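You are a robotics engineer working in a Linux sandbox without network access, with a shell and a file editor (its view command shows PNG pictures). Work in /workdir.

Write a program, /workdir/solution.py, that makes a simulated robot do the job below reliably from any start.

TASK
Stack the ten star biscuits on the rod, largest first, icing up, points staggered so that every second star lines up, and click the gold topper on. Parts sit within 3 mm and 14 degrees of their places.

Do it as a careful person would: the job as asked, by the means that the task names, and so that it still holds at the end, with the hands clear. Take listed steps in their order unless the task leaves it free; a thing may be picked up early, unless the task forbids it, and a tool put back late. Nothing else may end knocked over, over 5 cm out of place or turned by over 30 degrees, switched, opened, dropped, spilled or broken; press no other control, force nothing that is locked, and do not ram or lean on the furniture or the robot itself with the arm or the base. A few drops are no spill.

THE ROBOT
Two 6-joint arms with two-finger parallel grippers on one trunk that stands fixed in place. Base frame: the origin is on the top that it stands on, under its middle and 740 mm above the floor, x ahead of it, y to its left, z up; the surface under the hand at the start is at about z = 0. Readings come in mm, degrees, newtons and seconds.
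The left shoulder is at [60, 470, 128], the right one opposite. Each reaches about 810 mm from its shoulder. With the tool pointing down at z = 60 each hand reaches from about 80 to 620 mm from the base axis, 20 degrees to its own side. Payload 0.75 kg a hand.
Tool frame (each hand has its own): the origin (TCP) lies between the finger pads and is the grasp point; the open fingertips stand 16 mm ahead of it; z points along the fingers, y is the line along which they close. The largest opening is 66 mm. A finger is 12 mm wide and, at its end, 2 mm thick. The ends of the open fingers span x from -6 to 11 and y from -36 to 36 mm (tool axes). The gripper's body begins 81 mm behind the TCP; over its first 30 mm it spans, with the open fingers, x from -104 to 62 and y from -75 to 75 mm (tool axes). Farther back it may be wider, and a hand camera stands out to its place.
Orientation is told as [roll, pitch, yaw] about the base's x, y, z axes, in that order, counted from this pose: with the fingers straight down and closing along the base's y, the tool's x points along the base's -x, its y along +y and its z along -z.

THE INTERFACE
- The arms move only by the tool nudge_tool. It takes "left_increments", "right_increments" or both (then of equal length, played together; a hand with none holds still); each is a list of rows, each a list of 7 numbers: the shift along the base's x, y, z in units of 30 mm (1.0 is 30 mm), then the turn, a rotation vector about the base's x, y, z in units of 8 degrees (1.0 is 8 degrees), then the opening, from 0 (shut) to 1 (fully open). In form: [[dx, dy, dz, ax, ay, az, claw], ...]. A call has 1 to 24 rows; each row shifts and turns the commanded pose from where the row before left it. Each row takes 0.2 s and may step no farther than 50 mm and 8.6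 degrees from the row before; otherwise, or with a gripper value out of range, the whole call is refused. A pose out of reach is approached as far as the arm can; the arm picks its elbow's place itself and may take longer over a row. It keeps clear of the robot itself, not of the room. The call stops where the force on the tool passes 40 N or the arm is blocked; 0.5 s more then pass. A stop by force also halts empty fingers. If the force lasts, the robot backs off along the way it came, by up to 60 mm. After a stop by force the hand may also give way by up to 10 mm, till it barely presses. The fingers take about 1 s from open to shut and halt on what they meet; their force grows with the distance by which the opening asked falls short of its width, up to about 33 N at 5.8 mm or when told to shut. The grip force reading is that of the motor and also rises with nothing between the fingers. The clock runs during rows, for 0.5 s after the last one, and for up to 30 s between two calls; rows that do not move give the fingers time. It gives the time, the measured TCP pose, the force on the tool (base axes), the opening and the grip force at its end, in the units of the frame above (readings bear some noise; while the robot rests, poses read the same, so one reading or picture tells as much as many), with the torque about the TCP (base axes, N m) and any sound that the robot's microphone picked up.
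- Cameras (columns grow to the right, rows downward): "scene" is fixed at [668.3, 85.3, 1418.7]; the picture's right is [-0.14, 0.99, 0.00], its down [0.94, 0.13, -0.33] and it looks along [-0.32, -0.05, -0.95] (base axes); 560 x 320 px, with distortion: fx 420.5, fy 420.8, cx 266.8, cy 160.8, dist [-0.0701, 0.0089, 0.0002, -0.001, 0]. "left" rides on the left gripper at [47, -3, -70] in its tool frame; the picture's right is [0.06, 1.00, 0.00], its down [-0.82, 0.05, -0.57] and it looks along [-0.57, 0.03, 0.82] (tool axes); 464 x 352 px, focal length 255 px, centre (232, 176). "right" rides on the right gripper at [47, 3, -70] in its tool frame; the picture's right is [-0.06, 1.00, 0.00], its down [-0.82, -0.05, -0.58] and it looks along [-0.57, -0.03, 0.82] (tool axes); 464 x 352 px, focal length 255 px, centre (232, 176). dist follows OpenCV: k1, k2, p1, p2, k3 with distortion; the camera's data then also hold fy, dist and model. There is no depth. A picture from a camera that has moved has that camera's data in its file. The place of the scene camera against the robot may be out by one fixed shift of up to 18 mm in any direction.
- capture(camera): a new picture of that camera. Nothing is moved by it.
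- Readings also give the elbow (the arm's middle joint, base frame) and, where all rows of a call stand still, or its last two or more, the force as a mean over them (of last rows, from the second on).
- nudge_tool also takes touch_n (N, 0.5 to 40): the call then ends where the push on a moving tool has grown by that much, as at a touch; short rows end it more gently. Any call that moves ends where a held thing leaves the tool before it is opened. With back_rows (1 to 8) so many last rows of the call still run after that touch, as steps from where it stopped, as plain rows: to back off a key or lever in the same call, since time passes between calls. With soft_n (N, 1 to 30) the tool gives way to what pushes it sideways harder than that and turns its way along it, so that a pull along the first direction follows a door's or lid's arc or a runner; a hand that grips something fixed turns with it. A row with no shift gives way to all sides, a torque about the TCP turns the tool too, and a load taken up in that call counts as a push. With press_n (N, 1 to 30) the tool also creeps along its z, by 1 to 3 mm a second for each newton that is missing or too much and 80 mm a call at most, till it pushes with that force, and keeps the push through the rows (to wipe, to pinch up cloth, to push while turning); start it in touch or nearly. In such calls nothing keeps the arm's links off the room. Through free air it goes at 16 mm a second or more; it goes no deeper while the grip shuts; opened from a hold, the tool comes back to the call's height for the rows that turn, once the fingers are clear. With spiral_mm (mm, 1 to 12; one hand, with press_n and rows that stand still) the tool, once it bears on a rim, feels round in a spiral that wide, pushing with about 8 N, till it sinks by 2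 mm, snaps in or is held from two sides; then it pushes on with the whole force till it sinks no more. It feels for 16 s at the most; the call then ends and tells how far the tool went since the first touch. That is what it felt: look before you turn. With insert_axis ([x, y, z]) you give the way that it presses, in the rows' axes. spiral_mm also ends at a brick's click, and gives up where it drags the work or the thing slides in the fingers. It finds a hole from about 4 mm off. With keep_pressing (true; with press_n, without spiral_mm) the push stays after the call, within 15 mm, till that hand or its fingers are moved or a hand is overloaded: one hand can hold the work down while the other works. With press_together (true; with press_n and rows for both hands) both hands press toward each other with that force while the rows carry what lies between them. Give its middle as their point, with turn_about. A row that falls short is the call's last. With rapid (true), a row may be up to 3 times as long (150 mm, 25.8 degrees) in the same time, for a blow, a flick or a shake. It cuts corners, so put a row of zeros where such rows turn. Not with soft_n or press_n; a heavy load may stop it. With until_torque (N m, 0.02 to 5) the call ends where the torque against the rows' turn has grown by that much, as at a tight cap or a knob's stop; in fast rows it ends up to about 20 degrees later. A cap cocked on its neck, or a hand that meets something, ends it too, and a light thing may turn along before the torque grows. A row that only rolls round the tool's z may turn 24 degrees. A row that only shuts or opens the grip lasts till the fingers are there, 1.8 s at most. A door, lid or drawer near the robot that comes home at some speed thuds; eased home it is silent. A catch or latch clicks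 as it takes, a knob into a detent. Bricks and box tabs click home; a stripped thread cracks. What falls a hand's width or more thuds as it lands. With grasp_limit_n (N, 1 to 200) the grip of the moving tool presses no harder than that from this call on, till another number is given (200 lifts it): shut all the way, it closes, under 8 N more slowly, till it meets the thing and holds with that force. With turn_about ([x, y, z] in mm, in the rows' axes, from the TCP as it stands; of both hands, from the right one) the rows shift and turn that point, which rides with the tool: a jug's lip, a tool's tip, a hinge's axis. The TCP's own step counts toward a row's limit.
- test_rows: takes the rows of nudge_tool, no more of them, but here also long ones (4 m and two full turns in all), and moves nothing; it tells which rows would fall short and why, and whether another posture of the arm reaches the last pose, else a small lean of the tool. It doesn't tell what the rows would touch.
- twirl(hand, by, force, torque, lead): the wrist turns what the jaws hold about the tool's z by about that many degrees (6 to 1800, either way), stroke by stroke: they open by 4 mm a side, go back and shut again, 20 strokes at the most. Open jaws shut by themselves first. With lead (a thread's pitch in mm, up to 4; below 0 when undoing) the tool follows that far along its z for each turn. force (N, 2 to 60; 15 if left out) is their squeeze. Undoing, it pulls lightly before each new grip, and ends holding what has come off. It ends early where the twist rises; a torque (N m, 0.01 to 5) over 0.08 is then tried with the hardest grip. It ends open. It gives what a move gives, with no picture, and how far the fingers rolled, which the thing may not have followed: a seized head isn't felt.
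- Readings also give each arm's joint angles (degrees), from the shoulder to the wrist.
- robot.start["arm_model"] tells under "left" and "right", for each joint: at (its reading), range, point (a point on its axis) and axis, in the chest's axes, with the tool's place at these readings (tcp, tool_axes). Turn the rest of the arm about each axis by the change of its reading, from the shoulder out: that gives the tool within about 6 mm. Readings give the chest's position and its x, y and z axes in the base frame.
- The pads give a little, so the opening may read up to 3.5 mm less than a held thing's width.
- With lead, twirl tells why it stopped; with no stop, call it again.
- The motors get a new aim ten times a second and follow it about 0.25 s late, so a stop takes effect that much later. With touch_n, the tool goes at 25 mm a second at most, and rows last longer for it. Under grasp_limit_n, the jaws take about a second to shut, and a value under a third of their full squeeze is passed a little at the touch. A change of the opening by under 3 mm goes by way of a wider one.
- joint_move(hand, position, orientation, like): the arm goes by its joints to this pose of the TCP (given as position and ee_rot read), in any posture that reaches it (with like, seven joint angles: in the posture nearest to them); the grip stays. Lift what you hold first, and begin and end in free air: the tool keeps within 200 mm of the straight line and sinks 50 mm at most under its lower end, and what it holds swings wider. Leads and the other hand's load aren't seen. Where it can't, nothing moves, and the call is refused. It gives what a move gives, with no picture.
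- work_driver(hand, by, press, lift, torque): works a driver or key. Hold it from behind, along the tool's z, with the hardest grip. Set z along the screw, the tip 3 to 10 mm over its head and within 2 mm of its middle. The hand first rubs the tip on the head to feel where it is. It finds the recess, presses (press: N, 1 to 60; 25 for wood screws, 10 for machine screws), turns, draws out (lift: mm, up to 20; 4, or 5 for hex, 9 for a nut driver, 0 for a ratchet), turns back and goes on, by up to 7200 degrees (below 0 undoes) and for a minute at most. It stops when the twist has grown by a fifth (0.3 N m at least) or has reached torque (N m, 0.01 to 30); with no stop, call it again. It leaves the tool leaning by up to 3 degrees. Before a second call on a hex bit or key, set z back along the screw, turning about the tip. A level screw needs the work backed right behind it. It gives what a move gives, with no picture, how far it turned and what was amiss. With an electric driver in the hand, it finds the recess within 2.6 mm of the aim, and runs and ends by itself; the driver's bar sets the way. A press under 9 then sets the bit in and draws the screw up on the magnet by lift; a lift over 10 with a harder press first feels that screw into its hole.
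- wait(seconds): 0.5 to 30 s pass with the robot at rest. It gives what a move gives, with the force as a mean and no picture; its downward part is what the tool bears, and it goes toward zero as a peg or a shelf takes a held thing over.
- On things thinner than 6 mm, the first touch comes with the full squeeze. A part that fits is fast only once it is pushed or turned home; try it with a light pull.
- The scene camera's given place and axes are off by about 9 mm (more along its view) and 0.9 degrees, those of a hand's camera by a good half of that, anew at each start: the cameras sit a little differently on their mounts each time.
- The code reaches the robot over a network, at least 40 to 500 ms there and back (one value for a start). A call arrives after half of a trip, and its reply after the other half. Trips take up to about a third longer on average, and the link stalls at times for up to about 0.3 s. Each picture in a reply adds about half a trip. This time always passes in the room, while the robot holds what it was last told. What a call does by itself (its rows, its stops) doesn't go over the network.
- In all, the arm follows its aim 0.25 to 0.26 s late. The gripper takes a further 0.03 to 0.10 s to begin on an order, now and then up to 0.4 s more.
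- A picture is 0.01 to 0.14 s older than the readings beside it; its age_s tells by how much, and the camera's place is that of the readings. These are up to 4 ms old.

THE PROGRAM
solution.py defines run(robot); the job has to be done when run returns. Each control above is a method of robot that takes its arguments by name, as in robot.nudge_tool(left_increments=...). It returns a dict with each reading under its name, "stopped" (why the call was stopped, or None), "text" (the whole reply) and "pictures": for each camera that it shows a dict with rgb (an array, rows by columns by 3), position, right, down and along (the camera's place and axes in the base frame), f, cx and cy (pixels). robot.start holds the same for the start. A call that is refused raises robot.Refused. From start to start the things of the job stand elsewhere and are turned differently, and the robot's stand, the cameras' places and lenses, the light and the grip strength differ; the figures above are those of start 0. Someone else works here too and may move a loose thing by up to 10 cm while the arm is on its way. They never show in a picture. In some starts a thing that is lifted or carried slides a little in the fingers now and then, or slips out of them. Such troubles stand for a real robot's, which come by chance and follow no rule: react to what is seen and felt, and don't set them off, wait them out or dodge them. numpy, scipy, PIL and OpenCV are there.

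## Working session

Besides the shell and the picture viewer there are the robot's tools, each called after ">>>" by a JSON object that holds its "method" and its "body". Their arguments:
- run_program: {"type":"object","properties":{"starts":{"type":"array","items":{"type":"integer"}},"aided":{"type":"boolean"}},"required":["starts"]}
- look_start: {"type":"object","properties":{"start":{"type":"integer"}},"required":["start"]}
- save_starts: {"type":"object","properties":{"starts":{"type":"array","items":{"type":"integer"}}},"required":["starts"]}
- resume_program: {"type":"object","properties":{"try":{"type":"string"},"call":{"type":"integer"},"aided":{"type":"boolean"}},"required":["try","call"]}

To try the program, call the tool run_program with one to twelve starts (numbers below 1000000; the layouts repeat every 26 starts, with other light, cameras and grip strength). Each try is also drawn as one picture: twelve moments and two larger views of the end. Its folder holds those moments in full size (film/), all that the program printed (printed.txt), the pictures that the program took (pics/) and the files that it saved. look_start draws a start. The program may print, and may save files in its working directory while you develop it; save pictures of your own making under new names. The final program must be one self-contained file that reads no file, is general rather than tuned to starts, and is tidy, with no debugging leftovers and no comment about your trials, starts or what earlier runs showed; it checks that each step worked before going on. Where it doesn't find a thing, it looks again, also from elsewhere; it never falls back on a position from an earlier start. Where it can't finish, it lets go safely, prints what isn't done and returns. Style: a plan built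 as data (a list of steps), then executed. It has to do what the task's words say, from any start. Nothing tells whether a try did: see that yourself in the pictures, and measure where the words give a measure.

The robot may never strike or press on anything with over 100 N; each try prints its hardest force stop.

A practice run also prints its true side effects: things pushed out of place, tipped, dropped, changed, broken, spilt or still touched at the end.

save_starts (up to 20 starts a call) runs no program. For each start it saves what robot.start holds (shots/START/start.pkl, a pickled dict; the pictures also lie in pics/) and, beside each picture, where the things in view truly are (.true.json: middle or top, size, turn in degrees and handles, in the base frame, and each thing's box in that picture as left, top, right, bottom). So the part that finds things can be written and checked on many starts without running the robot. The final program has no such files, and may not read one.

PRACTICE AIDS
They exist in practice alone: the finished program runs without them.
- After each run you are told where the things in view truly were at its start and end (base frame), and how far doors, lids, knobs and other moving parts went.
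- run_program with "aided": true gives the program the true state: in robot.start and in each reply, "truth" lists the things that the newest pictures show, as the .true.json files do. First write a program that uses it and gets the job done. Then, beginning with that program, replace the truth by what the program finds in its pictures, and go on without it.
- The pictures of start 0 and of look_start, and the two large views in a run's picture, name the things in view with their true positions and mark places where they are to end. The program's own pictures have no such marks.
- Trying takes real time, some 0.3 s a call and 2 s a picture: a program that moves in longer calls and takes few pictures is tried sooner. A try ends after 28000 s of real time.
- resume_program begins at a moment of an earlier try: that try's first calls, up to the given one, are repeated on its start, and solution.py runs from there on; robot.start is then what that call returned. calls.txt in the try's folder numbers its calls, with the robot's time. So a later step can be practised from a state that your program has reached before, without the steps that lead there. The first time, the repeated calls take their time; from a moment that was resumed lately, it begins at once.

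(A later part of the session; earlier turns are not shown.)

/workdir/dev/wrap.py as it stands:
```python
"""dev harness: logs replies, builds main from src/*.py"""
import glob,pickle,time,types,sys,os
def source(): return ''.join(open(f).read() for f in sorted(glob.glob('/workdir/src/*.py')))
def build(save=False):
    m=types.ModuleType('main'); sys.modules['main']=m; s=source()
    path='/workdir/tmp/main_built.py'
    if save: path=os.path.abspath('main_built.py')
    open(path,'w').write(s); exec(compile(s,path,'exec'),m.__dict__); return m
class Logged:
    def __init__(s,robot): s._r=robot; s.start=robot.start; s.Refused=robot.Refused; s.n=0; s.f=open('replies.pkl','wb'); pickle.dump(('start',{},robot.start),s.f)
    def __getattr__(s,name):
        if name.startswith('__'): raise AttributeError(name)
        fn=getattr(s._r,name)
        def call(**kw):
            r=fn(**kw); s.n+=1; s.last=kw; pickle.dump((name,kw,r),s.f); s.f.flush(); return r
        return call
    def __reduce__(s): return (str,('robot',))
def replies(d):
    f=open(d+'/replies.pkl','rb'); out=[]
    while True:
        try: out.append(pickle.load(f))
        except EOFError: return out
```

```bash
cd /workdir; cat src/g_job.py
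```

```text
# ---------------------------------------------------------------- the job

# Azimuth, radius and height of the tool from its shoulder, then its swivel, lean and side tilt.
SURVEY = [(-5, 200, 280, 20, -15, 0), (-5, 190, 290, -35, -15, -15), (25, 410, 300, 35, -15, 15),
          (35, 430, 240, -35, 20, 0), (40, 440, 300, -35, -10, -15), (45, 560, 220, 0, 25, 0),
          (40, 450, 230, 35, 20, 0), (80, 280, 230, 20, -25, -15), (85, 260, 250, -35, -20, 15),
          (85, 200, 310, -20, 20, 0), (80, 230, 290, -35, -20, -15), (35, 200, 310, 35, -20, 15)]
PARKED = (0, 260, 250, 0, 0, 0)
MIDDLE = np.array([250.0, 0.0, 0.0])    # of the table, as far as both arms reach it
SQUEEZE = 200.0
SHORT = 0.4       # a hole takes the rod best when it comes down this much short of it
BINDING = 10.0    # the tilt at which a star binds on the rod
TRIES = 10


def polar_posture(arm, azimuth, radius, height, swivel, lean, tilt):
    sense = arm.chain.sense
    position = arm.chain.shoulder * [1, 1, 0] + radius * direction(sense * azimuth) + [0, 0, height]
    return arm.chain.inverse(pose(position, hand_turn(sense * (azimuth + swivel), lean) @ spin([sense * tilt, 0, 0])))


def turned(frame, angle):
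    return frame @ flat_pose(0, 0, 0, angle)


def raised(frame, height):
    return shifted(frame, [0, 0, height])


def yaw_of(frame):
    return bearing(frame[:3, 0])


def levelled(frame):
    return flat_pose(*frame[:3, 3], yaw_of(frame))


def around(frame, reach=4):
    """Guesses on a small grid round a pose."""
    return [shifted(frame, shift) for shift in grid((reach, reach, 0), 4)]


def strain(postures):
    """How awkward postures are: a stretched elbow, a straight or twisted wrist."""
    postures = np.array(postures)
    return ((np.maximum(0, 50 - postures[:, 2].min()) / 12) ** 2 + (np.maximum(0, 35 - postures[:, 4].min()) / 12) ** 2
            + (np.abs(postures[:, 5]).max() / 60) ** 2)


def search_spot(catch, misses):
    """The spot round the rod's measured place that is likeliest to take a hole after so many misses."""
    spots = grid((4.5, 4.5, 0), 0.25)
    odds = (1 + ((spots[:, 0] + 0.05) / 2.4) ** 2 + (spots[:, 1] / 1.6) ** 2) ** -3
    hits = np.exp(-(np.linalg.norm(spots[:, None, :2] - spots[:, :2], axis=2) / catch) ** 4)
    for _ in range(misses):
        odds *= 1 - 0.92 * hits[(hits @ odds).argmax()]
    return spots[(hits @ odds).argmax()]


class Job:
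    def __init__(self, robot):
        self.robot = robot
        self.arms = [Arm(robot, side) for side in ("left", "right")]
        self.room = Room(self.arms)
        self.stars = [Star(k) for k in range(STARS)]
        self.topper = Topper()
        self.last_seen = {}        # where each part was before it went missing
        self.misses = Counter()    # how often each part has missed the rod's tip
        self.witness = None        # the arm that watches the rod's tip from aside

    # -------- looking

    def park(self, arm):
        posture = polar_posture(arm, *PARKED)
        if np.abs(arm.angles - posture).max() > 5:
            self.room.go(arm, posture)

    def make_way(self, arm):
        self.witness = None
        self.park(self.room.other(arm))

    def sweep(self, arm):
        views = []
        for place in SURVEY:
            arm.travel(polar_posture(arm, *place))
            views.append(arm.look())
        self.park(arm)
        return views

    def survey(self):
        """Looks over the table, calibrates both arms on the stars and maps all things."""
        for arm in self.arms:
            self.park(arm)
        sweeps = [self.sweep(arm) for arm in self.arms]
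        fingers = [find_fingers(arm, views) for arm, views in zip(self.arms, sweeps)]
        seen = [[star for view in views for star in flat_stars(view)] for views in sweeps]
        for arm, errors, sightings in zip(self.arms, fingers, seen):
            for reach in (55, 30):
                adjust([arm], [errors], group(sightings, reach))
        adjust(self.arms, fingers, group(sum(seen, []), 60))
        known = self.identify(sum(seen, []))
        adjust(self.arms, fingers, list(known.values()), [DISTANT_NOTCH[star.k] for star in known])
        views = sum(sweeps, [])
        for star, sightings in known.items():
            self.room.loose[star] = max(sightings, key=lambda s: s.share - s.misfit).frame
        self.room.tip = find_rod(views)
        topper = find_topper(views)
        if topper is not None:
            self.room.loose[self.topper] = topper
        if self.room.tip is None:
            self.find_stand()

    def star_of(self, size):
        """The star whose icing has notches of this radius, or None."""
        gaps = np.abs(DISTANT_NOTCH - size)
        return self.stars[gaps.argmin()] if gaps.min() < 0.9 else None

    def identify(self, sightings):
        """The sightings of each star, told by its size."""
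        known = {}
        for members in sorted(group(sightings, 20), key=len, reverse=True):
            star, place = self.star_of(np.median([sighting.place[3] for sighting in members])), members[0].place
            if star and star not in known and in_reach(place) and all(
                    np.linalg.norm(place[:2] - other[0].place[:2]) > 30 for other in known.values()):
                known[star] = members
        return known

    def outlooks(self, point):
        """Pictures from all over the table, beginning with those that show a point best."""
        def aside(option):
            arm, posture = option
            spot = carry(np.linalg.inv(arm.tool(posture) @ arm.mount()), point)
            return np.linalg.norm(spot - spot[2] * np.array([0, -0.2, 1])) + 0.5 * abs(spot[2])

        for change in ([0, 0, 0, 0, 0, 0], [8, 0, 0, -10, 0, 0]):
            options = [(arm, polar_posture(arm, *np.add(place, change)))
                       for arm in self.arms for place in SURVEY if not arm.part]
            for arm, posture in sorted([option for option in options if option[1] is not None], key=aside):
                self.make_way(arm)
                self.room.go(arm, posture)
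                yield arm.look()

    def on_stack(self, view, part):
        """The pose of a part if a picture shows it at its place on the rod, else None."""
        guesses = [flat_pose(*self.room.tip[:2], part.seat, yaw) for yaw in range(0, part.period, 6)]
        frame, share = locate(part, [view], guesses, [3, 3, 3, 2, 2, 8])
        return frame if share > 0.5 and np.linalg.norm(frame[:3, 3] - guesses[0][:3, 3]) < 6 else None

    def find_stand(self):
        """Looks for the stand anew, by its bare rod or its top star, and carries over the stack's place."""
        top = max((star for star in self.stars if star in self.room.stack), key=lambda star: star.k, default=None)
        views = []
        for view in self.outlooks(MIDDLE if self.room.tip is None else self.room.tip * [1, 1, 0.5]):
            views.append(view)
            if top is None:
                tip = find_rod(views)
                if tip is not None:
                    self.room.tip = tip
                    return
                continue
            for sighting in flat_stars(view, top.seat + THICK):
                if self.star_of(sighting.place[3]) is top:
                    move = raised(sighting.frame, top.seat) @ np.linalg.inv(levelled(self.room.stack[top]))
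                    self.room.stack = {part: move @ frame for part, frame in self.room.stack.items()}
                    self.room.tip = np.r_[sighting.place[:2], ROD_TOP]
                    return
        raise Trouble("the stand is nowhere to be seen")

    def find(self, part):
        """Looks for a part that has gone missing, and notes all stars that show on the way."""
        for arm in self.arms if part.tight else ():
            arm.part, arm.held = part, np.linalg.inv(part.grasp(part.lean))
            if self.holds(arm):
                return
            arm.part = None
        views = []
        for view in self.outlooks(self.last_seen.get(part, self.room.tip * [1, 1, 0])):
            views.append(view)
            for sighting in flat_stars(view):
                star = self.star_of(sighting.place[3])
                if star and star not in self.room.stack and in_reach(sighting.place):
                    self.room.loose[star] = sighting.frame
            if part is self.topper:
                frame, places = find_topper(views), self.room.loose
            else:
                frame, places = self.on_stack(view, part), self.room.stack
            if frame is not None:
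                places[part] = frame
            if part in self.room.loose or part in self.room.stack:
                return
        raise Trouble(f"{part.name} is nowhere to be seen")

    # -------- planning

    def at_rod(self, frame):
        return np.linalg.norm(frame[:2, 3] - self.room.tip[:2]) < 10

    def ways(self, arm, part, frames, tools):
        """Those of a part's frames, the best first and with their cost, at which the hand can take all poses."""
        pieces = hand_pieces(part.opening)
        found = []
        for frame in frames:
            postures = [arm.posture(frame @ tool) for tool in tools]
            if all(posture is not None for posture in postures):
                gap = self.room.clearance(arm, postures, pieces, [part, *(self.room.stack if self.at_rod(frame) else ())]).min()
                if gap > 0.5:
                    found.append((strain(postures) + (np.maximum(0, 12 - gap) / 4) ** 2, frame))
        return sorted(found, key=lambda way: way[0])

    def right_yaw(self, star):
        """A star's turn on the rod that staggers it against those below."""
        turns = [np.exp(5j * np.radians(yaw_of(self.room.stack[below]) + 36 * (star.k - below.k)))
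                 for below in self.stars[:star.k]]
        return np.angle(sum(turns), deg=True) / 5

    def ways_on(self, arm, part, grasp, later=None):
        """The ways in which an arm can bring a part down the rod, perhaps with another grasp later on."""
        free = part is self.topper or part.k == 0
        yaws = range(0, 360, 15) if free else self.right_yaw(part) + np.arange(0, 360, 72)
        seats = [flat_pose(*self.room.tip[:2], part.seat, yaw) for yaw in yaws]
        heights = np.linspace(0, ROD_TOP + 25 - part.seat, 4)
        tools = [raised(grasp if later is None else later, height) for height in heights[:2]]
        return self.ways(arm, part, seats, tools + [raised(grasp, height) for height in heights[2:]] + part.exits())

    def free(self, arm, goal):
        """Whether a hand that holds a part at the rod can take a pose."""
        posture = arm.posture(goal)
        return posture is not None and self.room.clearance(
            arm, [posture], hand_pieces(arm.part.opening), self.room.stack)[0] > 0

    def choose(self, part, place):
        """The cost, arm, frame of the part and lean with which the part is best taken to the rod."""
        frames = [turned(place, angle) for angle in range(0, 360, part.period)]
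        options = []
        for lean, arm in product(sorted(part.leans, key=lambda lean: abs(lean - part.lean)), self.arms):
            grasp, oddness = part.grasp(lean), ((lean - part.lean) / 8) ** 2
            if any(option[0] < oddness for option in options):
                break
            tools = [raised(tool, height) for tool in (grasp, part.gate(lean)) for height in (0, 45)]
            picks = self.ways(arm, part, frames, tools)
            if picks:
                puts = self.ways_on(arm, part, grasp)
                stretch = max(0, np.linalg.norm(place[:2, 3] - arm.chain.shoulder[:2]) - 400) / 50 * part.tight
                cost = picks[0][0] + (puts[0][0] if puts else 1000) + oddness + stretch ** 2
                options.append((cost, arm, picks[0][1], lean))
        return min(options, key=lambda option: option[0], default=(np.inf, None, None, None))

    # -------- picking

    def sight(self, arm, part, frame):
        """The pose of a part that lies level, from a new picture."""
        found, share = locate(part, [arm.look()], around(frame), [6, 6, 1.0, 0.4, 0.4, 10])
        if share < 0.45:
            self.lose(part, frame)
            raise Trouble(f"{part.name} is not where it was")
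        self.note(part, levelled(found))
        return levelled(found)

    def note(self, part, frame):
        (self.room.stack if part in self.room.stack else self.room.loose)[part] = frame

    def lose(self, part, frame):
        self.last_seen[part] = frame[:3, 3] * [1, 1, 0]
        self.room.loose.pop(part, None)
        self.room.stack.pop(part, None)

    def feel(self, arm, view=None):
        """Measures how the hand holds its part; returns the part's pose."""
        view, frame, share = view or (self.witness or arm).look(), None, 0.25
        if view.arm is not arm:
            view.hide([finger[:8] for finger in hand_pieces(arm.width)[:2]], arm.tool(), 1)
        for guesses, spread, tries, enough in arm.part.slips(arm.held, view.arm is not arm):
            other, better = locate(arm.part, [view], [arm.tool() @ guess for guess in guesses], spread, tries)
            if better > share + 0.1:
                frame, share = other, better
            if share > enough:
                break
        if frame is None:
            raise Trouble(f"{arm.part.name} is not in the hand as it was")
        arm.held = np.linalg.inv(arm.tool()) @ frame
        return frame

    def watch(self, arm, star, frame):
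        """A star's pose while the fingers are at it, and the height of their front corners in it."""
        view = arm.look()
        frame, share = locate(star, [view], around(frame, 8), [3, 3, 3, 5, 5, 5])
        if share < 0.4:
            raise Trouble(f"{star.name} is not between the fingers")
        self.note(star, levelled(frame))
        return levelled(frame), carry(np.linalg.inv(frame) @ view.tool, TIP_FRONT)[2]

    def enter(self, arm, star, frame, lean):
        """Brings the fingertips down into two notches of a star, anew where they land on it."""
        gate, drift = star.gate(lean), np.zeros(3)
        for _ in range(10):
            arm.poise(frame @ gate, TIP_BACK, 13)
            frame = self.sight(arm, star, frame)
            arm.plunge(frame @ gate, TIP_BACK, -4.5)
            if star.k < 2:
                frame = self.sight(arm, star, frame)
            arm.centre(shifted(frame @ gate, -drift), TIP_BACK, max(0.5, (star.opening - star.span) / 7))
            if any(arm.plunge(frame @ gate, TIP_BACK, 3.0) > 1.5 for _ in range(2)):
                return frame
            drift += arm.miss(frame @ gate, TIP_BACK)[:3] * [-0.4, -0.4, 0]
        raise Trouble(f"the fingers keep landing on {star.name}")

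    def wedge(self, arm, star, frame, lean):
        """Draws the fingertips back over a tight star until their front corners drop into its notches too."""
        try:
            arm.glide(frame @ star.fingers_at(9, 8, lean), 1.5)
            for extra in range(7):
< truncated lines 314-384 >
... is left and draws the hand clear."""
        part, frame = arm.part, levelled(arm.tool() @ arm.held)
        arm.grip(part.opening)
        if part.tight and not self.unwedge(arm, part, frame):
            raise Trouble(f"{part.name} sticks in the open fingers")
        arm.part, places[part] = None, frame
        self.back_off(arm)

    def resting_place(self, arm):
        """A free pose on the table for the held part, near by, from which it can be taken up well."""
        part, grasp, balls = arm.part, np.linalg.inv(arm.held), self.room.obstacles()
        radius = np.linalg.norm(part.corners[:, :2], axis=1).max()
        spots = [spot for spot in grid((200, 360, 0), 40)[:, :2] + [300, 0]
                 if (np.linalg.norm(balls[:, :2] - spot, axis=1) - balls[:, 3]).min() > radius + 15]
        options = []
        for spot in sorted(spots, key=lambda spot: np.linalg.norm(spot - arm.tool()[:2, 3])):
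            frames = [flat_pose(*spot, 0, yaw) for yaw in range(0, 360, 30)]
            for cost, frame in self.ways(arm, part, frames, [grasp, raised(grasp, 45)] + part.exits())[:1]:
                options.append((cost + self.choose(part, frame)[0], frame))
            if any(cost < 5 + len(options) for cost, _ in options) or len(options) > 30:
                break
        if not options:
            raise Trouble(f"there is no place to put {part.name} down")
        return min(options, key=lambda option: option[0])[1]

    def set_down(self, arm):
        """Puts the held part on a free place of the table."""
        self.make_way(arm)
        frame, grasp = self.resting_place(arm), np.linalg.inv(arm.held)
        self.room.go(arm, arm.posture(raised(frame @ grasp, 45)))
        self.feel(arm)
        goal = frame @ np.linalg.inv(arm.held)
        arm.poise(goal, arm.held[:3, 3], 8)
        arm.plunge(goal, arm.held[:3, 3], 1.0)
        self.let_go(arm, self.room.loose)

    # -------- stacking

    def on_rod(self, arm, yaw, height):
        """The tool's pose that holds its part level on the rod's axis."""
        return flat_pose(*self.room.tip[:2], height, yaw) @ pose([-SHORT, 0, 0]) @ np.linalg.inv(arm.held)

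    def viewpoint(self, arm, yaw, side):
        """A posture to one side of the rod from which its tip shows past the part in the hand."""
        lens, home = arm.mount(), self.on_rod(arm, yaw, ROD_TOP)
        sights = grid((0.81, 0.31, 0), 0.04) + [0, -0.33, 1]
        margins = np.minimum(0.9 - np.abs(sights[:, 0]), 0.68 + sights[:, 1])
        fingers = [finger[:8] for finger in hand_pieces(arm.width)[:2]]
        for piece in fingers + [carry(arm.held, piece) for piece in arm.part.pieces]:
            corners = carry(np.linalg.inv(lens), piece)
            margins = np.minimum(margins, outside(sights[:, :2], corners[:, :2] / corners[:, 2:]))
        sights, margins, depths = sights[margins > 0.06], margins[margins > 0.06], np.arange(100, 240, 15)
        tips = carry(lens, (depths[:, None, None] * sights).reshape(-1, 3))
        risks = 8 * np.maximum(0, 16 - np.outer(depths, margins - 0.02)).ravel()
        body, options = hand_pieces(arm.width) + [carry(arm.held, arm.part.corners)], []
        for pitch, swivel in product((0, 10, 20, 30), (0, -15, 15, -30, 30)):
            turn = spin([0, 0, yaw + swivel]) @ spin([0, -pitch, 0]) @ spin([0, 0, -yaw]) @ home[:3, :3]
            places = self.room.tip - tips @ turn.T
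            aside = side * (places + turn @ lens[:3, 3] - self.room.tip) @ direction(yaw + 90)
            costs = np.linalg.norm(places - home[:3, 3], axis=1) + 4 * pitch + 3 * abs(swivel) + risks
            fit = (aside > 42) & (places[:, 2] + (body[-1] @ turn[2]).min() > ROD_TOP + 21)
            options += [(cost, place, turn) for cost, place in zip(costs[fit], places[fit])]
        for _, place, turn in sorted(options, key=lambda option: option[0]):
            posture = arm.posture(pose(place, turn))
            if posture is not None and self.room.clearance(arm, [posture], body)[0] > 15:
                return posture
        raise Trouble(f"the {arm.side} camera gets no view of the rod")

    def look_past(self, arm):
        """A picture of what shows past the part in the hand."""
        view = arm.look()
        view.hide(arm.part.pieces, self.feel(arm, view))
        return view

    def aim(self, arm, yaw):
        """Looks at the rod's tip from both sides."""
        views = []
        for side in (-1, 1):
            self.room.go(arm, self.viewpoint(arm, yaw, side))
            views.append(self.look_past(arm))
        tip, shares = fit_rod(views, self.room.tip, min(70, ROD_TOP - arm.part.seat - 4))
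        if shares.min() < 0.4 or shares.mean() < 0.6:
            self.find_stand()
            raise Trouble("the rod is not where it was")
        self.room.tip = tip

    def line_up(self, arm):
        """From just over the rod, corrects how far to one side it stands."""
        view = self.look_past(arm)
        tip, (share,) = fit_rod([view], self.room.tip, min(110, ROD_TOP - arm.part.seat - 4))
        aside = direction(bearing(tip - view.camera[:3, 3]) + 90)
        shift = (tip - self.room.tip) @ aside
        if share > 0.45 and abs(shift) < 2.5:
            self.room.tip = self.room.tip + 0.8 * shift * aside

    def probe(self, arm, goal):
        """Lowers the part onto the rod's tip by small steps; False as soon as it tips up or stops."""
        hole, before = arm.held[:3, 3], arm.held
        for depth, within in ((-5.5, 0.7), (-1.0, 0.45)):
            arm.plunge(goal, hole, depth)
            arm.centre(goal, hole, within)
        for depth in (2.5, 4.5, 6.5, 8.5, 10.5):
            arm.plunge(goal, hole, depth)
            reached = self.room.tip[2] - self.feel(arm)[2, 3]
            slip = difference(arm.held, before)
            if reached > 5:
                return True
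            if np.linalg.norm(slip[3:]) > 2.5 or np.linalg.norm(slip[:2]) > 2 or reached < depth - 3.5:
                break
            if reached < 2:
                arm.centre(goal, hole, 0.7, 3)
        return False

    def post_witness(self, arm, yaw):
        """Has the other hand's camera watch the rod's tip from aside, and ties what it sees to that tip."""
        arm.glide(self.on_rod(arm, yaw, ROD_TOP + 25))
        other, options = self.room.other(arm), []
        other.claw, lens = 1.0, other.mount()
        for heading, lean, distance in product(range(0, 360, 10), (25, 35), range(200, 330, 20)):
            turn, askew = hand_turn(heading, lean), abs(wrap(heading - yaw - 90, 180))
            camera = self.room.tip - distance * turn @ lens[:3, :3] @ [0, -0.27, 0.96]
            if askew < 50:
                options.append((askew + distance / 2 - lean, pose(camera - turn @ lens[:3, 3], turn)))
        for _, goal in sorted(options, key=lambda option: option[0]):
            posture = other.posture(goal)
            if posture is None or self.room.clearance(other, [posture], hand_pieces(OPENING), both=True)[0] < 25:
                continue
            self.room.go(other, posture)
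            view = other.look()
            view.hide(arm.part.pieces, arm.tool() @ arm.held)
            tip, (share,) = fit_rod([view], self.room.tip, ROD_TOP - arm.part.seat - 4)
            if share > 0.5:
                other.calibration[9:12] += self.room.tip - tip
                self.witness = other
                return
            break
        raise Trouble(f"the {other.side} camera gets no view of the rod")

    def thread(self, arm, yaw):
        """Feels the part's hole onto the rod's tip, always at the likeliest spot not yet tried."""
        for _ in range(6):
            offset = spin([0, 0, yaw]) @ search_spot(arm.part.catch, self.misses[arm.part])

            def goal():
                return shifted(self.on_rod(arm, yaw, self.room.tip[2]), offset)

            if not self.free(arm, raised(goal(), 15)):
                break
            arm.poise(goal(), arm.held[:3, 3], 15)
            self.feel(arm) if self.witness else self.line_up(arm)
            if self.probe(arm, goal()):
                return
            self.misses[arm.part] += 1
            arm.glide(raised(arm.tool(), 12))
        raise Trouble(f"{arm.part.name} does not go onto the rod")

    def straighten(self, arm, yaw, extra):
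        """Turns a threaded star back in the fingers: the hand leans while the rod holds the star."""
        pitch = arm.part.lean - 2 - lean_of(arm.held)
        goal = self.on_rod(arm, yaw, (arm.tool() @ arm.held)[2, 3]) @ about(PINCH, [0, -pitch - BINDING - extra, 0])
        if pitch < 0 or not self.free(arm, goal):
            raise Trouble(f"{arm.part.name} has shifted in the fingers")
        arm.glide(goal)

    def lower(self, arm, yaw):
        """Guides a threaded star down the rod, step by step, until it rests on the stack.

        The hand keeps a little ahead: the hole's near side slides on the rod, its far side would tip and lock.
        """
        star, lead, extra = arm.part, 1.3, 0.0
        frame, seat = arm.tool() @ arm.held, star.seat + self.room.tip[2] - ROD_TOP
        for _ in range(24):
            way = frame[2, 3] - seat - 4
            if way < 5:
                break
            drop = 0 if tilt_of(frame) > 6 else way / np.ceil(way / (24 if star.tight else 36))
            before = arm.held
            goal = shifted(self.on_rod(arm, yaw, frame[2, 3] - drop), lead * direction(yaw))
            if drop == 0 or self.free(arm, raised(goal, -4)):
                arm.glide(goal, 5)
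            else:
                self.straighten(arm, yaw, extra)
                extra += 2.5
            frame = self.feel(arm)
            if lean_of(arm.held) < lean_of(before) - 1:
                lead = min(lead + 0.9, 4)
        if way > 5 or arm.plunge(self.on_rod(arm, yaw, seat), arm.held[:3, 3], 0.0) < -5:
            raise Trouble(f"{star.name} sticks on the rod")

    def press(self, arm, yaw):
        """Keeps the threaded topper upright and pushes it down, step by step, until it goes no farther."""
        for push in (2, 4, 6, 8, 10, 10):
            frame = self.feel(arm)
            if push > 6 and self.home(arm, frame):
                return
            if tilt_of(frame) > 2.5:
                arm.glide(levelled(frame) @ np.linalg.inv(arm.held))
            arm.plunge(self.on_rod(arm, yaw, self.room.tip[2]), arm.held[:3, 3], SOCKET + push * arm.give())
        raise Trouble("the topper does not click")

    def fetch(self, part):
        """Brings a part onto the rod's tip; returns the arm that holds it and the part's turn."""
        arm = next((arm for arm in self.arms if arm.part), None) or self.pick(part)
        grasp = np.linalg.inv(arm.held)
        ways = self.ways_on(arm, part, grasp) or part.tight and self.ways_on(arm, part, grasp, part.grasp(part.lean))
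        if not ways:
            self.set_down(arm)
            raise Trouble(f"{part.name} has to be gripped anew")
        yaw = yaw_of(ways[0][1])
        self.make_way(arm)
        self.aim(arm, yaw)
        if part is self.topper:
            self.post_witness(arm, yaw)
        self.thread(arm, yaw)
        return arm, yaw

    def missing(self, part):
        return part not in {*self.room.loose, *self.room.stack, *(arm.part for arm in self.arms)}

    def stack(self, k):
        """Puts a star on the rod and checks that it lies there as it should."""
        star = self.stars[k]
        if self.missing(star):
            self.find(star)
        if star not in self.room.stack or not self.sits(star):
            arm, yaw = self.fetch(star)
            self.lower(arm, yaw)
            self.let_go(arm, self.room.stack)
            frame = self.on_stack(arm.look(), star)
            if frame is None:
                self.lose(star, self.room.stack[star])
                raise Trouble(f"{star.name} does not show on the stack")
            self.room.stack[star] = frame
        if not self.sits(star):
            raise Trouble(f"{star.name} is not staggered")

    def sits(self, star):
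        return star.k == 0 or abs(wrap(yaw_of(self.room.stack[star]) - self.right_yaw(star), 72)) < 7

    def crown(self):
        """Presses the topper onto the rod until it clicks, and checks that it stays there."""
        if self.missing(self.topper):
            self.find(self.topper)
        arm, yaw = self.fetch(self.topper)
        arm.sounds = ""
        self.press(arm, yaw)
        self.let_go(arm, self.room.stack)
        frame, share = locate(self.topper, [self.witness.look()], [self.room.stack[self.topper]], [3, 0.1, 3, 0.2, 8, 3])
        if share < 0.4 or not self.home(arm, frame):
            raise Trouble("the topper has come loose")

    def home(self, arm, frame):
        """Whether the topper is down on the rod, and was not heard to pop off since it clicked."""
        popped = arm.sounds.rfind("pop") > max(arm.sounds.rfind("snap"), arm.sounds.rfind("click"))
        return self.room.tip[2] - frame[2, 3] > SOCKET - 1.2 and not popped

    def withdraw(self):
        """Puts down what a hand still holds and takes both hands clear."""
        for arm in self.arms:
            if arm.part:
                self.set_down(arm)
            self.park(arm)

    # -------- getting over troubles

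    def holds(self, arm):
        """Whether the part is still between the fingers."""
        arm.grip(0)
        if arm.width < arm.part.span * 0.7 - 4:
            return False
        try:
            self.feel(arm)
        except Trouble:
            return False
        return True

    def recover(self):
        """Takes stock of the hands and brings them into free air."""
        for arm in self.arms:
            if arm.part and self.holds(arm):
                self.lift(arm)
                continue
            if arm.part:
                self.lose(arm.part, arm.tool() @ arm.held)
                arm.grip(arm.part.opening)
                arm.part = None
            if arm.tool()[2, 3] < ROD_TOP + 45:
                self.back_off(arm)

    def attempt(self, step, *arguments):
        """Does a step of the plan, anew after each trouble; returns the last trouble, or None when it is done."""
        trouble = None
        for _ in range(TRIES):
            try:
                if trouble or step == "withdraw":
                    self.recover()
                return getattr(self, step)(*arguments)
            except Exception as error:
                trouble = error
        return trouble


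PLAN = [("finding the parts", "survey"),
        *[(f"stacking star {k + 1}", "stack", k) for k in range(STARS)],
        ("clicking the topper on", "crown"),
        ("taking the hands clear", "withdraw")]


def run(robot):
    job = Job(robot)
    for index, (_, *step) in enumerate(PLAN):
        trouble = job.attempt(*step)
        if trouble:
            job.attempt("withdraw")
            print(f"Stopped: {trouble}. Not done: {', '.join(name for name, *_ in PLAN[index:])}.")
            return
```

```bash
cd /workdir; sed -n 305,392p src/g_job.py; cat dev/drive.py
```

```text
                return frame
            drift += arm.miss(frame @ gate, TIP_BACK)[:3] * [-0.4, -0.4, 0]
        raise Trouble(f"the fingers keep landing on {star.name}")

    def wedge(self, arm, star, frame, lean):
        """Draws the fingertips back over a tight star until their front corners drop into its notches too."""
        try:
            arm.glide(frame @ star.fingers_at(9, 8, lean), 1.5)
            for extra in range(7):
                frame, height = self.watch(arm, star, frame)
                if height < THICK - 1.3:
                    return frame
                press = max(2.5 + 0.8 * extra, (7 + 3.5 * extra) * arm.give())
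                for behind in (9, 13 + extra):
                    arm.glide(frame @ star.fingers_at(behind, 7.5 - press, lean), 1.5)
            raise Trouble(f"the fingers do not go into the notches of {star.name}")
        except Trouble:
            self.unwedge(arm, star, frame)
            raise

    def pick(self, part):
        """Takes a part from the table, or off the rod, and returns the arm that holds it."""
        place = {**self.room.loose, **self.room.stack}[part]
        _, arm, frame, lean = self.choose(part, place)
        if arm is None:
            self.lose(part, place)
            raise Trouble(f"no arm reaches {part.name}")
        self.make_way(arm)
        arm.claw = 1.0
        self.room.go(arm, arm.posture(raised(frame @ part.gate(lean), 45)))
        frame = self.sight(arm, part, frame)
        arm.claw = part.opening / OPENING
        if part is self.topper:
            arm.glide(frame @ part.gate(lean))
            frame = self.sight(arm, part, frame)
        else:
            frame = self.enter(arm, part, frame, lean)
        if part.tight:
            frame = self.wedge(arm, part, frame, lean)
        else:
            arm.glide(raised(frame @ part.grasp(lean), 1.5), 2.5)
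            arm.plunge(frame @ part.grasp(lean), TIP_BACK, 0)
        arm.grip(0, grasp_limit_n=SQUEEZE)
        arm.part, arm.held = part, np.linalg.inv(arm.tool()) @ frame
        self.lose(part, frame)
        self.lift(arm)
        return arm

    def lift(self, arm):
        """Raises a held part straight up until it is clear of the table, or of the rod if it is on it."""
        frame = arm.tool() @ arm.held
        height = ROD_TOP + 22 if self.at_rod(frame) else 45
        for _ in range(4):
            if frame[2, 3] > height - 7:
                return
            arm.glide(raised(arm.tool(), height - frame[2, 3]), 6)
            frame = self.feel(arm)
        raise Trouble(f"{arm.part.name} does not come up")

    # -------- letting go

    def unwedge(self, arm, star, frame):
        """Leans the open hand back until its fingers come out of a tight star; returns whether they did."""
        for lean, roll in ((48, 0), (53, 0), (57, 0), (53, 9), (53, -9), (58, 13), (58, -13)):
            rolled = frame @ about([0, -np.sign(roll) * OPENING / 2, 6], [roll, 0, 0])
            arm.glide(rolled @ star.fingers_at(6.0, 5.8, lean), 1.5)
            arm.glide(rolled @ star.fingers_at(2.5, 9, lean), 1.5)
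            arm.glide(rolled @ star.fingers_at(3.0, 19, lean), 3)
            guesses = [shifted(frame, shift + [0, 0, 5]) for shift in grid((4, 4, 10), 2)]
            found, share = locate(star, [arm.look()], guesses, [3, 3, 3, 3, 3, 5])
            if share > 0.5 and found[2, 3] < frame[2, 3] + 4:
                return True
        return False

    def back_off(self, arm):
        arm.glide(raised(arm.tool(), 16), 4)
        arm.glide(arm.tool() @ pose([0, 0, -45]))

    def let_go(self, arm, places):
        """Opens the fingers, notes where the part is left and draws the hand clear."""
        part, frame = arm.part, levelled(arm.tool() @ arm.held)
        arm.grip(part.opening)
        if part.tight and not self.unwedge(arm, part, frame):
            raise Trouble(f"{part.name} sticks in the open fingers")
        arm.part, places[part] = None, frame
        self.back_off(arm)

    def resting_place(self, arm):
"""dev driver: logging + checkpoints around the real program"""
import os; os.environ.setdefault('OMP_NUM_THREADS','1')
import sys,pickle,functools,traceback,time,numpy as np
import wrap
np.set_printoptions(precision=2,suppress=True,linewidth=200)
def instrument(m,robot,out):
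    def log(*a): print(f'[{robot.n}]',*a,file=out); out.flush()
    def brief(F): return np.r_[F[:3,3],m.spin_of(F[:3,:3]@m.spin([0,0,-m.bearing(F[:3,0])]))[:2],m.bearing(F[:3,0])]
    def after(obj,name,fn):
        f=getattr(obj,name)
        @functools.wraps(f)
        def g(*a,**k):
            r=f(*a,**k)
            try: fn(r,*a,**k)
            except Exception as e: log('logfail',name,repr(e))
            return r
        setattr(obj,name,g)
    def loc(r,shape,views,*a,**k):
        v=views[-1]; H=np.linalg.inv(next((x.tool() for x in m.JOB.arms if x.part is shape),v.tool))@r[0]; lev=m.hand_turn(0,24)
        log('  locate',shape.name,brief(r[0]).round(1),'%.2f'%r[1],'in hand',brief(m.pose((0,0,0),lev)@H).round(1),'w',v.width)
    after(m,'locate',loc)
    after(m,'fit_rod',lambda r,views,g,*a,**k:log('  rod',r[0],'share',r[1]))
    def err(arm,goal):
        T=arm.tool();p=arm.held[:3,3] if arm.part else m.TIP_FRONT;B=m.spin([0,0,-m.bearing(-goal[:3,0])])
        return np.r_[B@(m.carry(T,p)-m.carry(goal,p)),B@m.difference(T,goal)[3:]]
    after(m.Arm,'glide',lambda r,arm,goal,*a,**k:log(' glide z=%.1f'%goal[2,3],'err',err(arm,goal).round(1),'F',arm.force))
    def err2(arm,goal,p):
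        B=m.spin([0,0,-m.bearing(-goal[:3,0])]); e=-arm.miss(goal,p); return np.r_[B@e[:3],B@e[3:]].round(1)
    after(m.Arm,'centre',lambda r,arm,goal,p,*a,**k:log(' centre','err',err2(arm,goal,p),'q',arm.angles.round(0)))
    after(m.Arm,'plunge',lambda r,arm,goal,p,d:log(' plunge %.1f'%d,'err',err2(arm,goal,p),'F',arm.force))
    after(m.Arm,'grip',lambda r,arm,w,**k:log(' grip %.1f'%w,'->',arm.width,arm.reply[arm.side+'_grip_force']))
    def ch(r,job,part,*a,**k): r[1] and log('choose',part.name,r[1].side,brief(r[2]),'lean',r[3],'cost %.1f'%r[0])
    after(m.Job,'choose',ch)
    after(m.Job,'probe',lambda r,job,arm,g:log('PROBE',arm.part.name,arm.side,r))
    after(m.Job,'line_up',lambda r,job,arm:log('LINEUP',job.room.tip,job.misses[arm.part]))
    after(m.Job,'straighten',lambda r,job,arm,*a:log('STRAIGHTEN',m.lean_of(arm.held).round(1),a))
    after(m.Arm,'read',lambda r,arm,reply:reply.get('heard') and log('HEARD',reply['heard']))
    after(m.Job,'post_witness',lambda r,job,arm,yaw:log('LINEUP',job.room.tip,'witness',job.witness.tool()[:3,3].round(),brief(job.witness.tool())[5].round(),yaw))
    fol=m.Arm.follow; rec=open('follow.pkl','wb')
    def follow(arm,postures,**k):
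        b,l=arm.angles.copy(),arm.lag.copy(); fol(arm,postures,**k)
        rows=robot.last.get(arm.side+'_increments'); pickle.dump(dict(n=robot.n,side=arm.side,before=b,lag=l,path=np.array(postures),after=arm.angles,lag2=arm.lag,F=arm.force,load=arm.chain.load(b),held=bool(arm.part)),rec); rec.flush()
    m.Arm.follow=follow
    for name in ('survey','stack','crown','withdraw','recover'):
        def w(f):
            def g(*a,**k):
                try: return f(*a,**k)
                except m.Trouble: raise
                except Exception: log('BUG',traceback.format_exc()); print('BUG'); raise
            return g
        setattr(m.Job,name,w(getattr(m.Job,name)))
    init=m.Trouble.__init__
    def ti(s,*a): init(s,*a); log('TROUBLE',*a); print(robot.n,*a)
    m.Trouble.__init__=ti
    return log
def drive(robot,plan=None,resume=None,patch=None):
    """resume=(run dir, step index)"""
    m=wrap.build(True); robot=wrap.Logged(robot); out=open('log.txt','w'); log=instrument(m,robot,out); m.log=log
    if patch: patch(m)
    first=0
    if resume:
        first=resume[1]; robot.n,job=pickle.load(open(f'/workdir/runs/{resume[0]}/ck{first}.pkl','rb')); job.robot=robot
        for a in job.arms: a.robot=robot; pass
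        for st in job.stars: st.__init__(st.k)
        for key,val in dict(last_seen={},misses=m.Counter(),witness=None).items(): vars(job).setdefault(key,val)
    else: job=m.Job(robot)
    m.JOB=job
    for i,(step,*args) in list(enumerate(plan(m) if plan else [p[1:] for p in m.PLAN]))[first:]:
        pickle.dump((robot.n,job),open(f'ck{i}.pkl','wb')); log('=== step',i,step if isinstance(step,str) else '',args)
        try:
            if callable(step): step(job,*args)
            elif hasattr(job,'attempt'):
                t=job.attempt(step,*args)
                if t: print('gave up at',step,args,repr(t)); break
            else: getattr(job,step)(*args)
        except Exception as e:
            traceback.print_exc(file=out); print('failed at',step,args,repr(e)); break
    pickle.dump((robot.n,job),open(f'ck99.pkl','wb'))
    out.close()
```

```bash
cd /workdir; cat src/a_geometry.py src/b_arm.py
```

```text
"""Stack ten star biscuits on a rod, largest first and staggered, and click the topper on.

Lengths are in mm, angles in degrees and poses are 4x4 matrices in the base frame.
"""
from collections import Counter
from dataclasses import dataclass
from itertools import product

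import cv2
import numpy as np
from scipy import ndimage
from scipy.cluster.hierarchy import fcluster, linkage
from scipy.spatial import ConvexHull, cKDTree
from scipy.spatial.transform import Rotation

# The parts.  A star's frame sits under its hole, with x toward one of its points.
STARS = 10
THICK = 12.0
TIP_RADIUS = 61.0 - 4.4 * np.arange(STARS)
NOTCH_RADIUS = 31.8 - 2.31 * np.arange(STARS)
ICING_NOTCH = 30.16 - 2.355 * np.arange(STARS)
DISTANT_NOTCH = 30.14 - 2.31 * np.arange(STARS)    # as it looks from afar, where blur fills it in
ICING_HOLE, ICING_THICK = 5.55, 0.35
FLANK = np.radians(24.5)
BASE_RADIUS, BASE_TOP = 70.0, 22.0
ROD_RADIUS, ROD_TOP = 4.0, 153.0
SOCKET = 9.8    # how far the topper goes down on the rod

# The hand, in its tool frame.
OPENING = 66.0
HAND_DOWN = np.diag([-1.0, 1.0, -1.0])
TIP_FRONT = np.array([-1.3, 0.0, 17.2])    # the corners of a fingertip
TIP_BACK = np.array([8.7, 0.0, 17.2])
PINCH = np.array([3.7, 0.0, 14.0])         # a held part turns round this point
JOINTS = [0, 1, 3, 4, 5, 6]


# ---------------------------------------------------------------- geometry

def spin(vector):
    """Rotation matrices for rotation vectors given in degrees."""
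    return Rotation.from_rotvec(vector, degrees=True).as_matrix()


def spin_of(matrix):
    return Rotation.from_matrix(matrix).as_rotvec(degrees=True)


def pose(position=(0, 0, 0), turn=None):
    result = np.eye(4)
    result[:3, 3] = position
    if turn is not None:
        result[:3, :3] = turn
    return result


def flat_pose(x, y, z, yaw):
    return pose((x, y, z), spin([0, 0, yaw]))


def shifted(frame, shift):
    return pose(shift) @ frame


def nudged(frame, change):
    """The frame shifted by change[:3] and turned about its origin by change[3:]."""
    return pose(frame[:3, 3] + change[:3], spin(change[3:]) @ frame[:3, :3])


def about(point, turn, shift=0):
    """A turn round a point, followed by a shift."""
    return pose(np.add(point, shift), spin(turn)) @ pose(np.negative(point))


def difference(goal, frame):
    return np.r_[goal[:3, 3] - frame[:3, 3], spin_of(goal[:3, :3] @ frame[:3, :3].T)]


def carry(frame, points):
    return np.asarray(points) @ frame[:3, :3].T + frame[:3, 3]


def hand_turn(heading, lean):
    """Fingers down, then leant toward the heading, which is also the way the camera looks."""
    return spin([0, 0, heading]) @ spin([0, -lean, 0]) @ HAND_DOWN


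def direction(angle):
    return np.array([np.cos(np.radians(angle)), np.sin(np.radians(angle)), 0.0])


def bearing(vector):
    return np.degrees(np.arctan2(vector[1], vector[0]))


def wrap(angle, period=360.0):
    return (angle + period / 2) % period - period / 2


def tilt_of(frame):
    return np.degrees(np.arccos(np.clip(frame[2, 2], -1, 1)))


def lean_of(held):
    """How far the hand leans against a part that it holds."""
    return np.degrees(np.arctan2(held[2, 0], -held[2, 2]))


def grid(reaches, step):
    """Points round the origin, as far out as `reaches` along each axis."""
    return np.array(list(product(*(np.arange(-(reach // step), reach // step + 1) * step for reach in reaches))), float)


def solve(residuals, start, scales=(3.0, 1.0), rounds=5):
    """Gauss-Newton fit.  `residuals` gives (data, priors); outliers in the data count less."""
    x = np.array(start, float)
    for scale in scales:
        for _ in range(rounds):
            data, priors = residuals(x)
            values = np.r_[data, priors]
            slopes = np.array([np.concatenate(residuals(x + step)) - values
                               for step in np.eye(len(x)) * 1e-4]).T / 1e-4
            weights = np.r_[1 / (1 + (data / scale) ** 2), np.ones(len(priors))]
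            normal = slopes.T @ (slopes * weights[:, None]) + 1e-6 * np.eye(len(x))
            change = np.linalg.solve(normal, slopes.T @ (weights * values))
            x -= change
            if np.abs(change).max() < 3e-3:
                break
    return x


class Chain:
    """One arm's six joints as the motors see them."""

    def __init__(self, model, chest):
        self.zero = np.array(model["at"])[JOINTS]
        self.limits = np.array(model["range"])[JOINTS]
        self.points = np.array(model["point"])[JOINTS] + chest
        axes = np.array(model["axis"])[JOINTS]
        self.axes = axes / np.linalg.norm(axes, axis=1)[:, None]
        self.cross = np.array([np.cross(np.eye(3), axis) for axis in self.axes])
        self.tool = pose(np.array(model["tcp"]) + chest,
                         Rotation.from_matrix(np.array(model["tool_axes"]).T).as_matrix())
        self.shoulder = self.points[1]
        self.upper = np.linalg.norm(self.points[2] - self.points[1])
        self.fore = np.linalg.norm(self.points[4] - self.points[2])
        self.wrist = carry(np.linalg.inv(self.tool), self.points[4])
        self.sense = np.sign(self.axes[0, 2])

    def links(self, angles):
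        """How each link has moved from the model's posture; angles may be a stack of postures."""
        change = np.radians(np.asarray(angles) - self.zero)[..., None, None]
        turns = np.eye(3) + np.sin(change) * self.cross + (1 - np.cos(change)) * (self.cross @ self.cross)
        moves = np.zeros(turns.shape[:-2] + (4, 4))
        moves[..., :3, :3] = turns
        moves[..., :3, 3] = self.points - (turns @ self.points[..., None])[..., 0]
        moves[..., 3, 3] = 1
        for joint in range(1, 6):
            moves[..., joint, :, :] = moves[..., joint - 1, :, :] @ moves[..., joint, :, :]
        return moves

    def forward(self, angles):
        return self.links(angles)[..., 5, :, :] @ self.tool

    def pivots(self, angles):
        """Each joint's axis and a point on it, and the tool's pose."""
        moves = self.links(angles)
        axes = (moves[..., :3, :3] @ self.axes[..., None])[..., 0]
        points = (moves[..., :3, :3] @ self.points[..., None])[..., 0] + moves[..., :3, 3]
        return axes, points, moves[..., 5, :, :] @ self.tool

    def jacobian(self, angles):
        axes, points, tool = self.pivots(angles)
        return np.vstack([np.radians(np.cross(axes, tool[:3, 3] - points)).T, axes.T])

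    def load(self, angles):
        """The horizontal levers, in metres, by which the hand's weight bends each joint."""
        axes, points, tool = self.pivots(angles)
        middle = (tool @ np.array([-15.0, 0.0, -100.0, 1.0]))[..., None, :3]
        return (np.cross(middle - points, [0, 0, -1e-3]) * axes).sum(-1)

    def refine(self, goal, angles):
        for _ in range(8):
            change = np.linalg.lstsq(self.jacobian(angles), difference(goal, self.forward(angles)), rcond=1e-4)[0]
            angles = angles + change * min(1.0, 15 / (np.abs(change).max() + 1e-9))
            if np.abs(change).max() < 1e-3:
                break
        return angles

    def bends(self, wrist):
        """Azimuth, the upper arm's elevation and the elbow's bend that put the wrist there."""
        reach = wrist - self.shoulder
        span = np.linalg.norm(reach)
        elbow = np.arccos((span ** 2 - self.upper ** 2 - self.fore ** 2) / (2 * self.upper * self.fore))
        rise = np.arcsin(reach[2] / span) + np.arcsin(self.fore * np.sin(elbow) / span)
        return np.array([self.sense * bearing(reach), -np.degrees(rise), np.degrees(elbow)])

    def inverse(self, goal):
        """The elbow-up posture for a tool pose, or None where there is none with room to spare."""
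        wrist = carry(goal, self.wrist)
        span = np.linalg.norm(wrist - self.shoulder)
        if not 130 < span < self.upper + self.fore - 8:
            return None
        angles = np.r_[self.zero[:3] + wrap(self.bends(wrist) - self.bends(self.points[4])), 0, 0, 0]
        axes, _, tool = self.pivots(angles)
        basis = np.array([axes[3], axes[4], np.cross(axes[3], axes[4])])
        rest = Rotation.from_matrix(basis @ goal[:3, :3] @ tool[:3, :3].T @ basis.T)
        angles[3:] = rest.as_euler("XYX", degrees=True) * [1, 1, np.sign(axes[5] @ axes[3])]
        angles = self.refine(goal, angles)
        inside = (angles > self.limits[:, 0] + 6) & (angles < self.limits[:, 1] - 6)
        return angles if inside.all() and angles[4] > 10 and abs(angles[3]) < 100 else None


# ---------------------------------------------------------------- the arms

class Trouble(Exception):
    """A step did not go as planned and has to be tried anew."""


class Arm:
    """Moves one arm in true coordinates, allowing for its joints' offsets and friction."""

    SLACK = np.array([0.13, 0.6, 0.4, 0.1, 0.2, 0.17])    # half of each unloaded joint's dead band
    SPREAD = np.repeat([0.6, 3.0, 1.0, 5.0, 7.0, 0.35], 3)    # of the calibration's values

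    def __init__(self, robot, side):
        self.robot, self.side = robot, side
        start = robot.start
        self.chain = Chain(start["arm_model"][side], np.array(start["chest position"]))
        self.lens = camera_pose(start["pictures"][side])
        self.lens = np.linalg.inv(self.chain.tool) @ self.lens
        self.calibration = np.zeros(18)    # joint offsets and flex, the arm's shift, the camera's shift and turn
        self.lag = np.zeros(6)             # where the command lies in each joint's dead band
        self.claw = 1.0
        self.part = self.held = None       # what the hand holds, and its pose in the tool's frame
        self.sounds = ""
        self.read(start)

    def read(self, reply):
        """Takes the joint angles from a reply, sharpened by its finer tool position."""
        side = self.side
        angles = np.array(reply[side + "_joint angles"])[JOINTS]
        turn = Rotation.from_euler("xyz", reply[side + "_ee_rot"], degrees=True).as_matrix() @ HAND_DOWN
        error = difference(pose(reply[side + "_position"], turn), self.chain.forward(angles))
        weights = np.r_[[8.0] * 3, [20.0] * 3]
        slopes = np.vstack([self.chain.jacobian(angles) * weights[:, None], 20 * np.eye(6)])
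        self.angles = angles + np.linalg.lstsq(slopes, np.r_[error * weights, np.zeros(6)], rcond=None)[0]
        self.width = reply[side + "_gripper_width"]
        self.force = np.array(reply[side + "_wrist_force"])
        self.sounds += reply.get("heard", "")
        self.reply = reply

    def bend(self, angles, calibration=None):
        """How far the joints truly are from their readings."""
        values = self.calibration if calibration is None else calibration
        return values[:6] + self.chain.load(angles) * [0, values[6], values[7], values[8], values[8], 0]

    def tool(self, angles=None, calibration=None):
        angles = self.angles if angles is None else angles
        values = self.calibration if calibration is None else calibration
        return shifted(self.chain.forward(angles + self.bend(angles, values)), values[9:12])

    def mount(self, calibration=None):
        return nudged(self.lens, (self.calibration if calibration is None else calibration)[12:])

    def posture(self, goal):
        """The readings at which the tool truly has this pose, or None."""
        angles = self.chain.inverse(shifted(goal, -self.calibration[9:12]))
        return None if angles is None else angles - self.bend(angles - self.bend(angles))

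    def near_posture(self, goal):
        angles = self.chain.refine(shifted(goal, -self.calibration[9:12]), self.angles + self.bend(self.angles))
        return angles - self.bend(angles - self.bend(angles))

    def look(self):
        return View(self, self.robot.capture(camera=self.side)["pictures"][self.side], self.angles)

    def send(self, rows, **options):
        """Plays rows and returns why they were stopped, or None."""
        for first in range(0, len(rows), 24):
            self.read(self.robot.nudge_tool(**{self.side + "_increments": rows[first:first + 24]}, **options))
            if self.reply["stopped"]:
                return self.reply["stopped"]
        return None

    def follow(self, postures, **options):
        """Runs through joint postures, one a row, leading each joint by its dead band."""
        before, lag = self.angles, self.lag
        aims = [before + lag]
        slack = self.SLACK + [0, 1.4, 0, 0, 0, 0] * np.abs(self.chain.load(postures[-1]))
        for earlier, angles in zip([before] + postures[:-1], postures):
            step = angles - earlier
            lead = np.sign(step) * np.clip(np.sign(step) * lag, slack, slack + 0.45)
            share = np.minimum(1, np.abs(step) / 0.02)
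            lag = share * lead + (1 - share) * 0.7 * lag
            aims.append(angles + lag)
        frames = self.chain.forward(np.array(aims))
        rows = []
        for earlier, frame in zip(frames, frames[1:]):
            step = difference(frame, earlier)
            parts = int(max(np.linalg.norm(step[:3]) / 48, np.linalg.norm(step[3:]) / 8.4)) + 1
            rows += [[*(step[:3] / 30 / parts), *(step[3:] / 8 / parts), self.claw]] * parts
        stopped = self.send(rows, **options)
        if stopped:
            self.lag = np.zeros(6)
            raise Trouble(f"the {self.side} arm was stopped: {stopped}")
        left = aims[-1] - self.angles
        edge = np.clip(left, -slack, slack)
        moved = np.abs(self.angles - before)
        self.lag = np.where(moved > 0.1, left - np.clip(left - edge, -0.3, 0.3), left)
        self.lag = np.where(moved > 3, np.clip(lag, -slack, slack), self.lag)

    def travel(self, *postures):
        """Goes through postures along straight lines in joint space, easing in and out."""
        corners = np.array([self.angles, *postures])
        lengths = []
        for earlier, later in zip(corners, corners[1:]):
            frames = self.chain.forward(np.linspace(earlier, later, 6))
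            steps = np.array([difference(b, a) for a, b in zip(frames, frames[1:])])
            lengths.append(max(np.linalg.norm(steps[:, :3], axis=1).sum() / 36,
                               np.linalg.norm(steps[:, 3:], axis=1).sum() / 7.5, 1e-3))
        path = []
        for earlier, later, length in zip(corners, corners[1:], lengths):
            count = int(length) + 3
            pace = np.minimum(1, np.minimum(np.arange(count) + 1, count - np.arange(count)) / 2.5)
            path += [earlier + (later - earlier) * share for share in np.cumsum(pace) / pace.sum()]
        self.follow(path)

    def glide(self, goal, pace=8.0, **options):
        """Moves the tool along a straight line, `pace` mm a row."""
        start = self.tool()
        step = difference(goal, start)
        count = int(max(np.linalg.norm(step[:3]) / pace, np.linalg.norm(step[3:]) / 4)) + 2
        self.follow([self.near_posture(nudged(start, step * share))
                     for share in np.arange(1, count + 1) / count], **options)

    def miss(self, goal, point):
        """The shift and turn that would bring a point of the tool to where the goal puts it."""
        tool = self.tool()
        return np.r_[carry(goal, point) - carry(tool, point), difference(goal, tool)[3:]]

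    def slopes(self, point):
        """How a point of the tool shifts and turns for each degree of each joint."""
        slopes = self.chain.jacobian(self.angles)
        slopes[:3] += np.radians(np.cross(slopes[3:].T, self.tool()[:3, :3] @ point)).T
        return slopes

    def fall(self, point):
        """How a point of the tool shifts and turns for each mm that the shoulder alone lowers it."""
        way = self.slopes(point)[:, 1]
        return way / -way[2]

    def give(self):
        """By how many mm the shoulder yields for each newton that pushes the tool up."""
        return np.linalg.norm(self.tool()[:2, 3] - self.chain.shoulder[:2]) ** 2 / 4.5e5

    def plunge(self, goal, point, depth):
        """Lowers a point by the shoulder alone, the steadiest move; returns how far below its goal it gets."""
        drop = depth - self.miss(goal, point)[2]
        if drop > 0.3:
            change = np.array([0, drop / -self.slopes(point)[2, 1], 0, 0, 0, 0])
            self.follow([self.angles + change * share for share in np.linspace(0, 1, 3 + int(drop / 2))[1:]])
        return self.miss(goal, point)[2]

    def centre(self, goal, point, within, tries=12):
        """Corrects with the waist and wrist until a plunge would take a point through its goal."""
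        for attempt in range(tries):
            error = self.miss(goal, point)
            error += self.fall(point) * error[2]
            if np.hypot(*error[:2]) < within * (1 + attempt / tries):
                return
            slopes = self.slopes(point)
            slopes += np.outer(self.fall(point), slopes[2])
            weights = np.array([3, 3, 0, 0.5, 0.5, 0.5])
            effort = np.diag([2.0, 1e3, 1e3, 1.0, 1.0, 1.5])
            change = np.linalg.lstsq(np.vstack([slopes * weights[:, None], effort]),
                                     np.r_[error * weights, np.zeros(6)], rcond=None)[0]
            change[np.abs(change) < 0.035] = 0
            self.follow([self.angles + change * share for share in (0.5, 1.0, 1.0)])

    def poise(self, goal, point, gap):
        """Glides to where a plunge of `gap` would bring a point of the tool to its goal."""
        self.glide(self.tool(self.near_posture(goal) + [0, gap / self.slopes(point)[2, 1], 0, 0, 0, 0]))

    def grip(self, width, **options):
        """Sets the fingers' opening; 0 squeezes."""
        self.claw = float(np.clip(width / OPENING, 0, 1))
        self.send([[0, 0, 0, 0, 0, 0, self.claw]] * 2, **options)
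```

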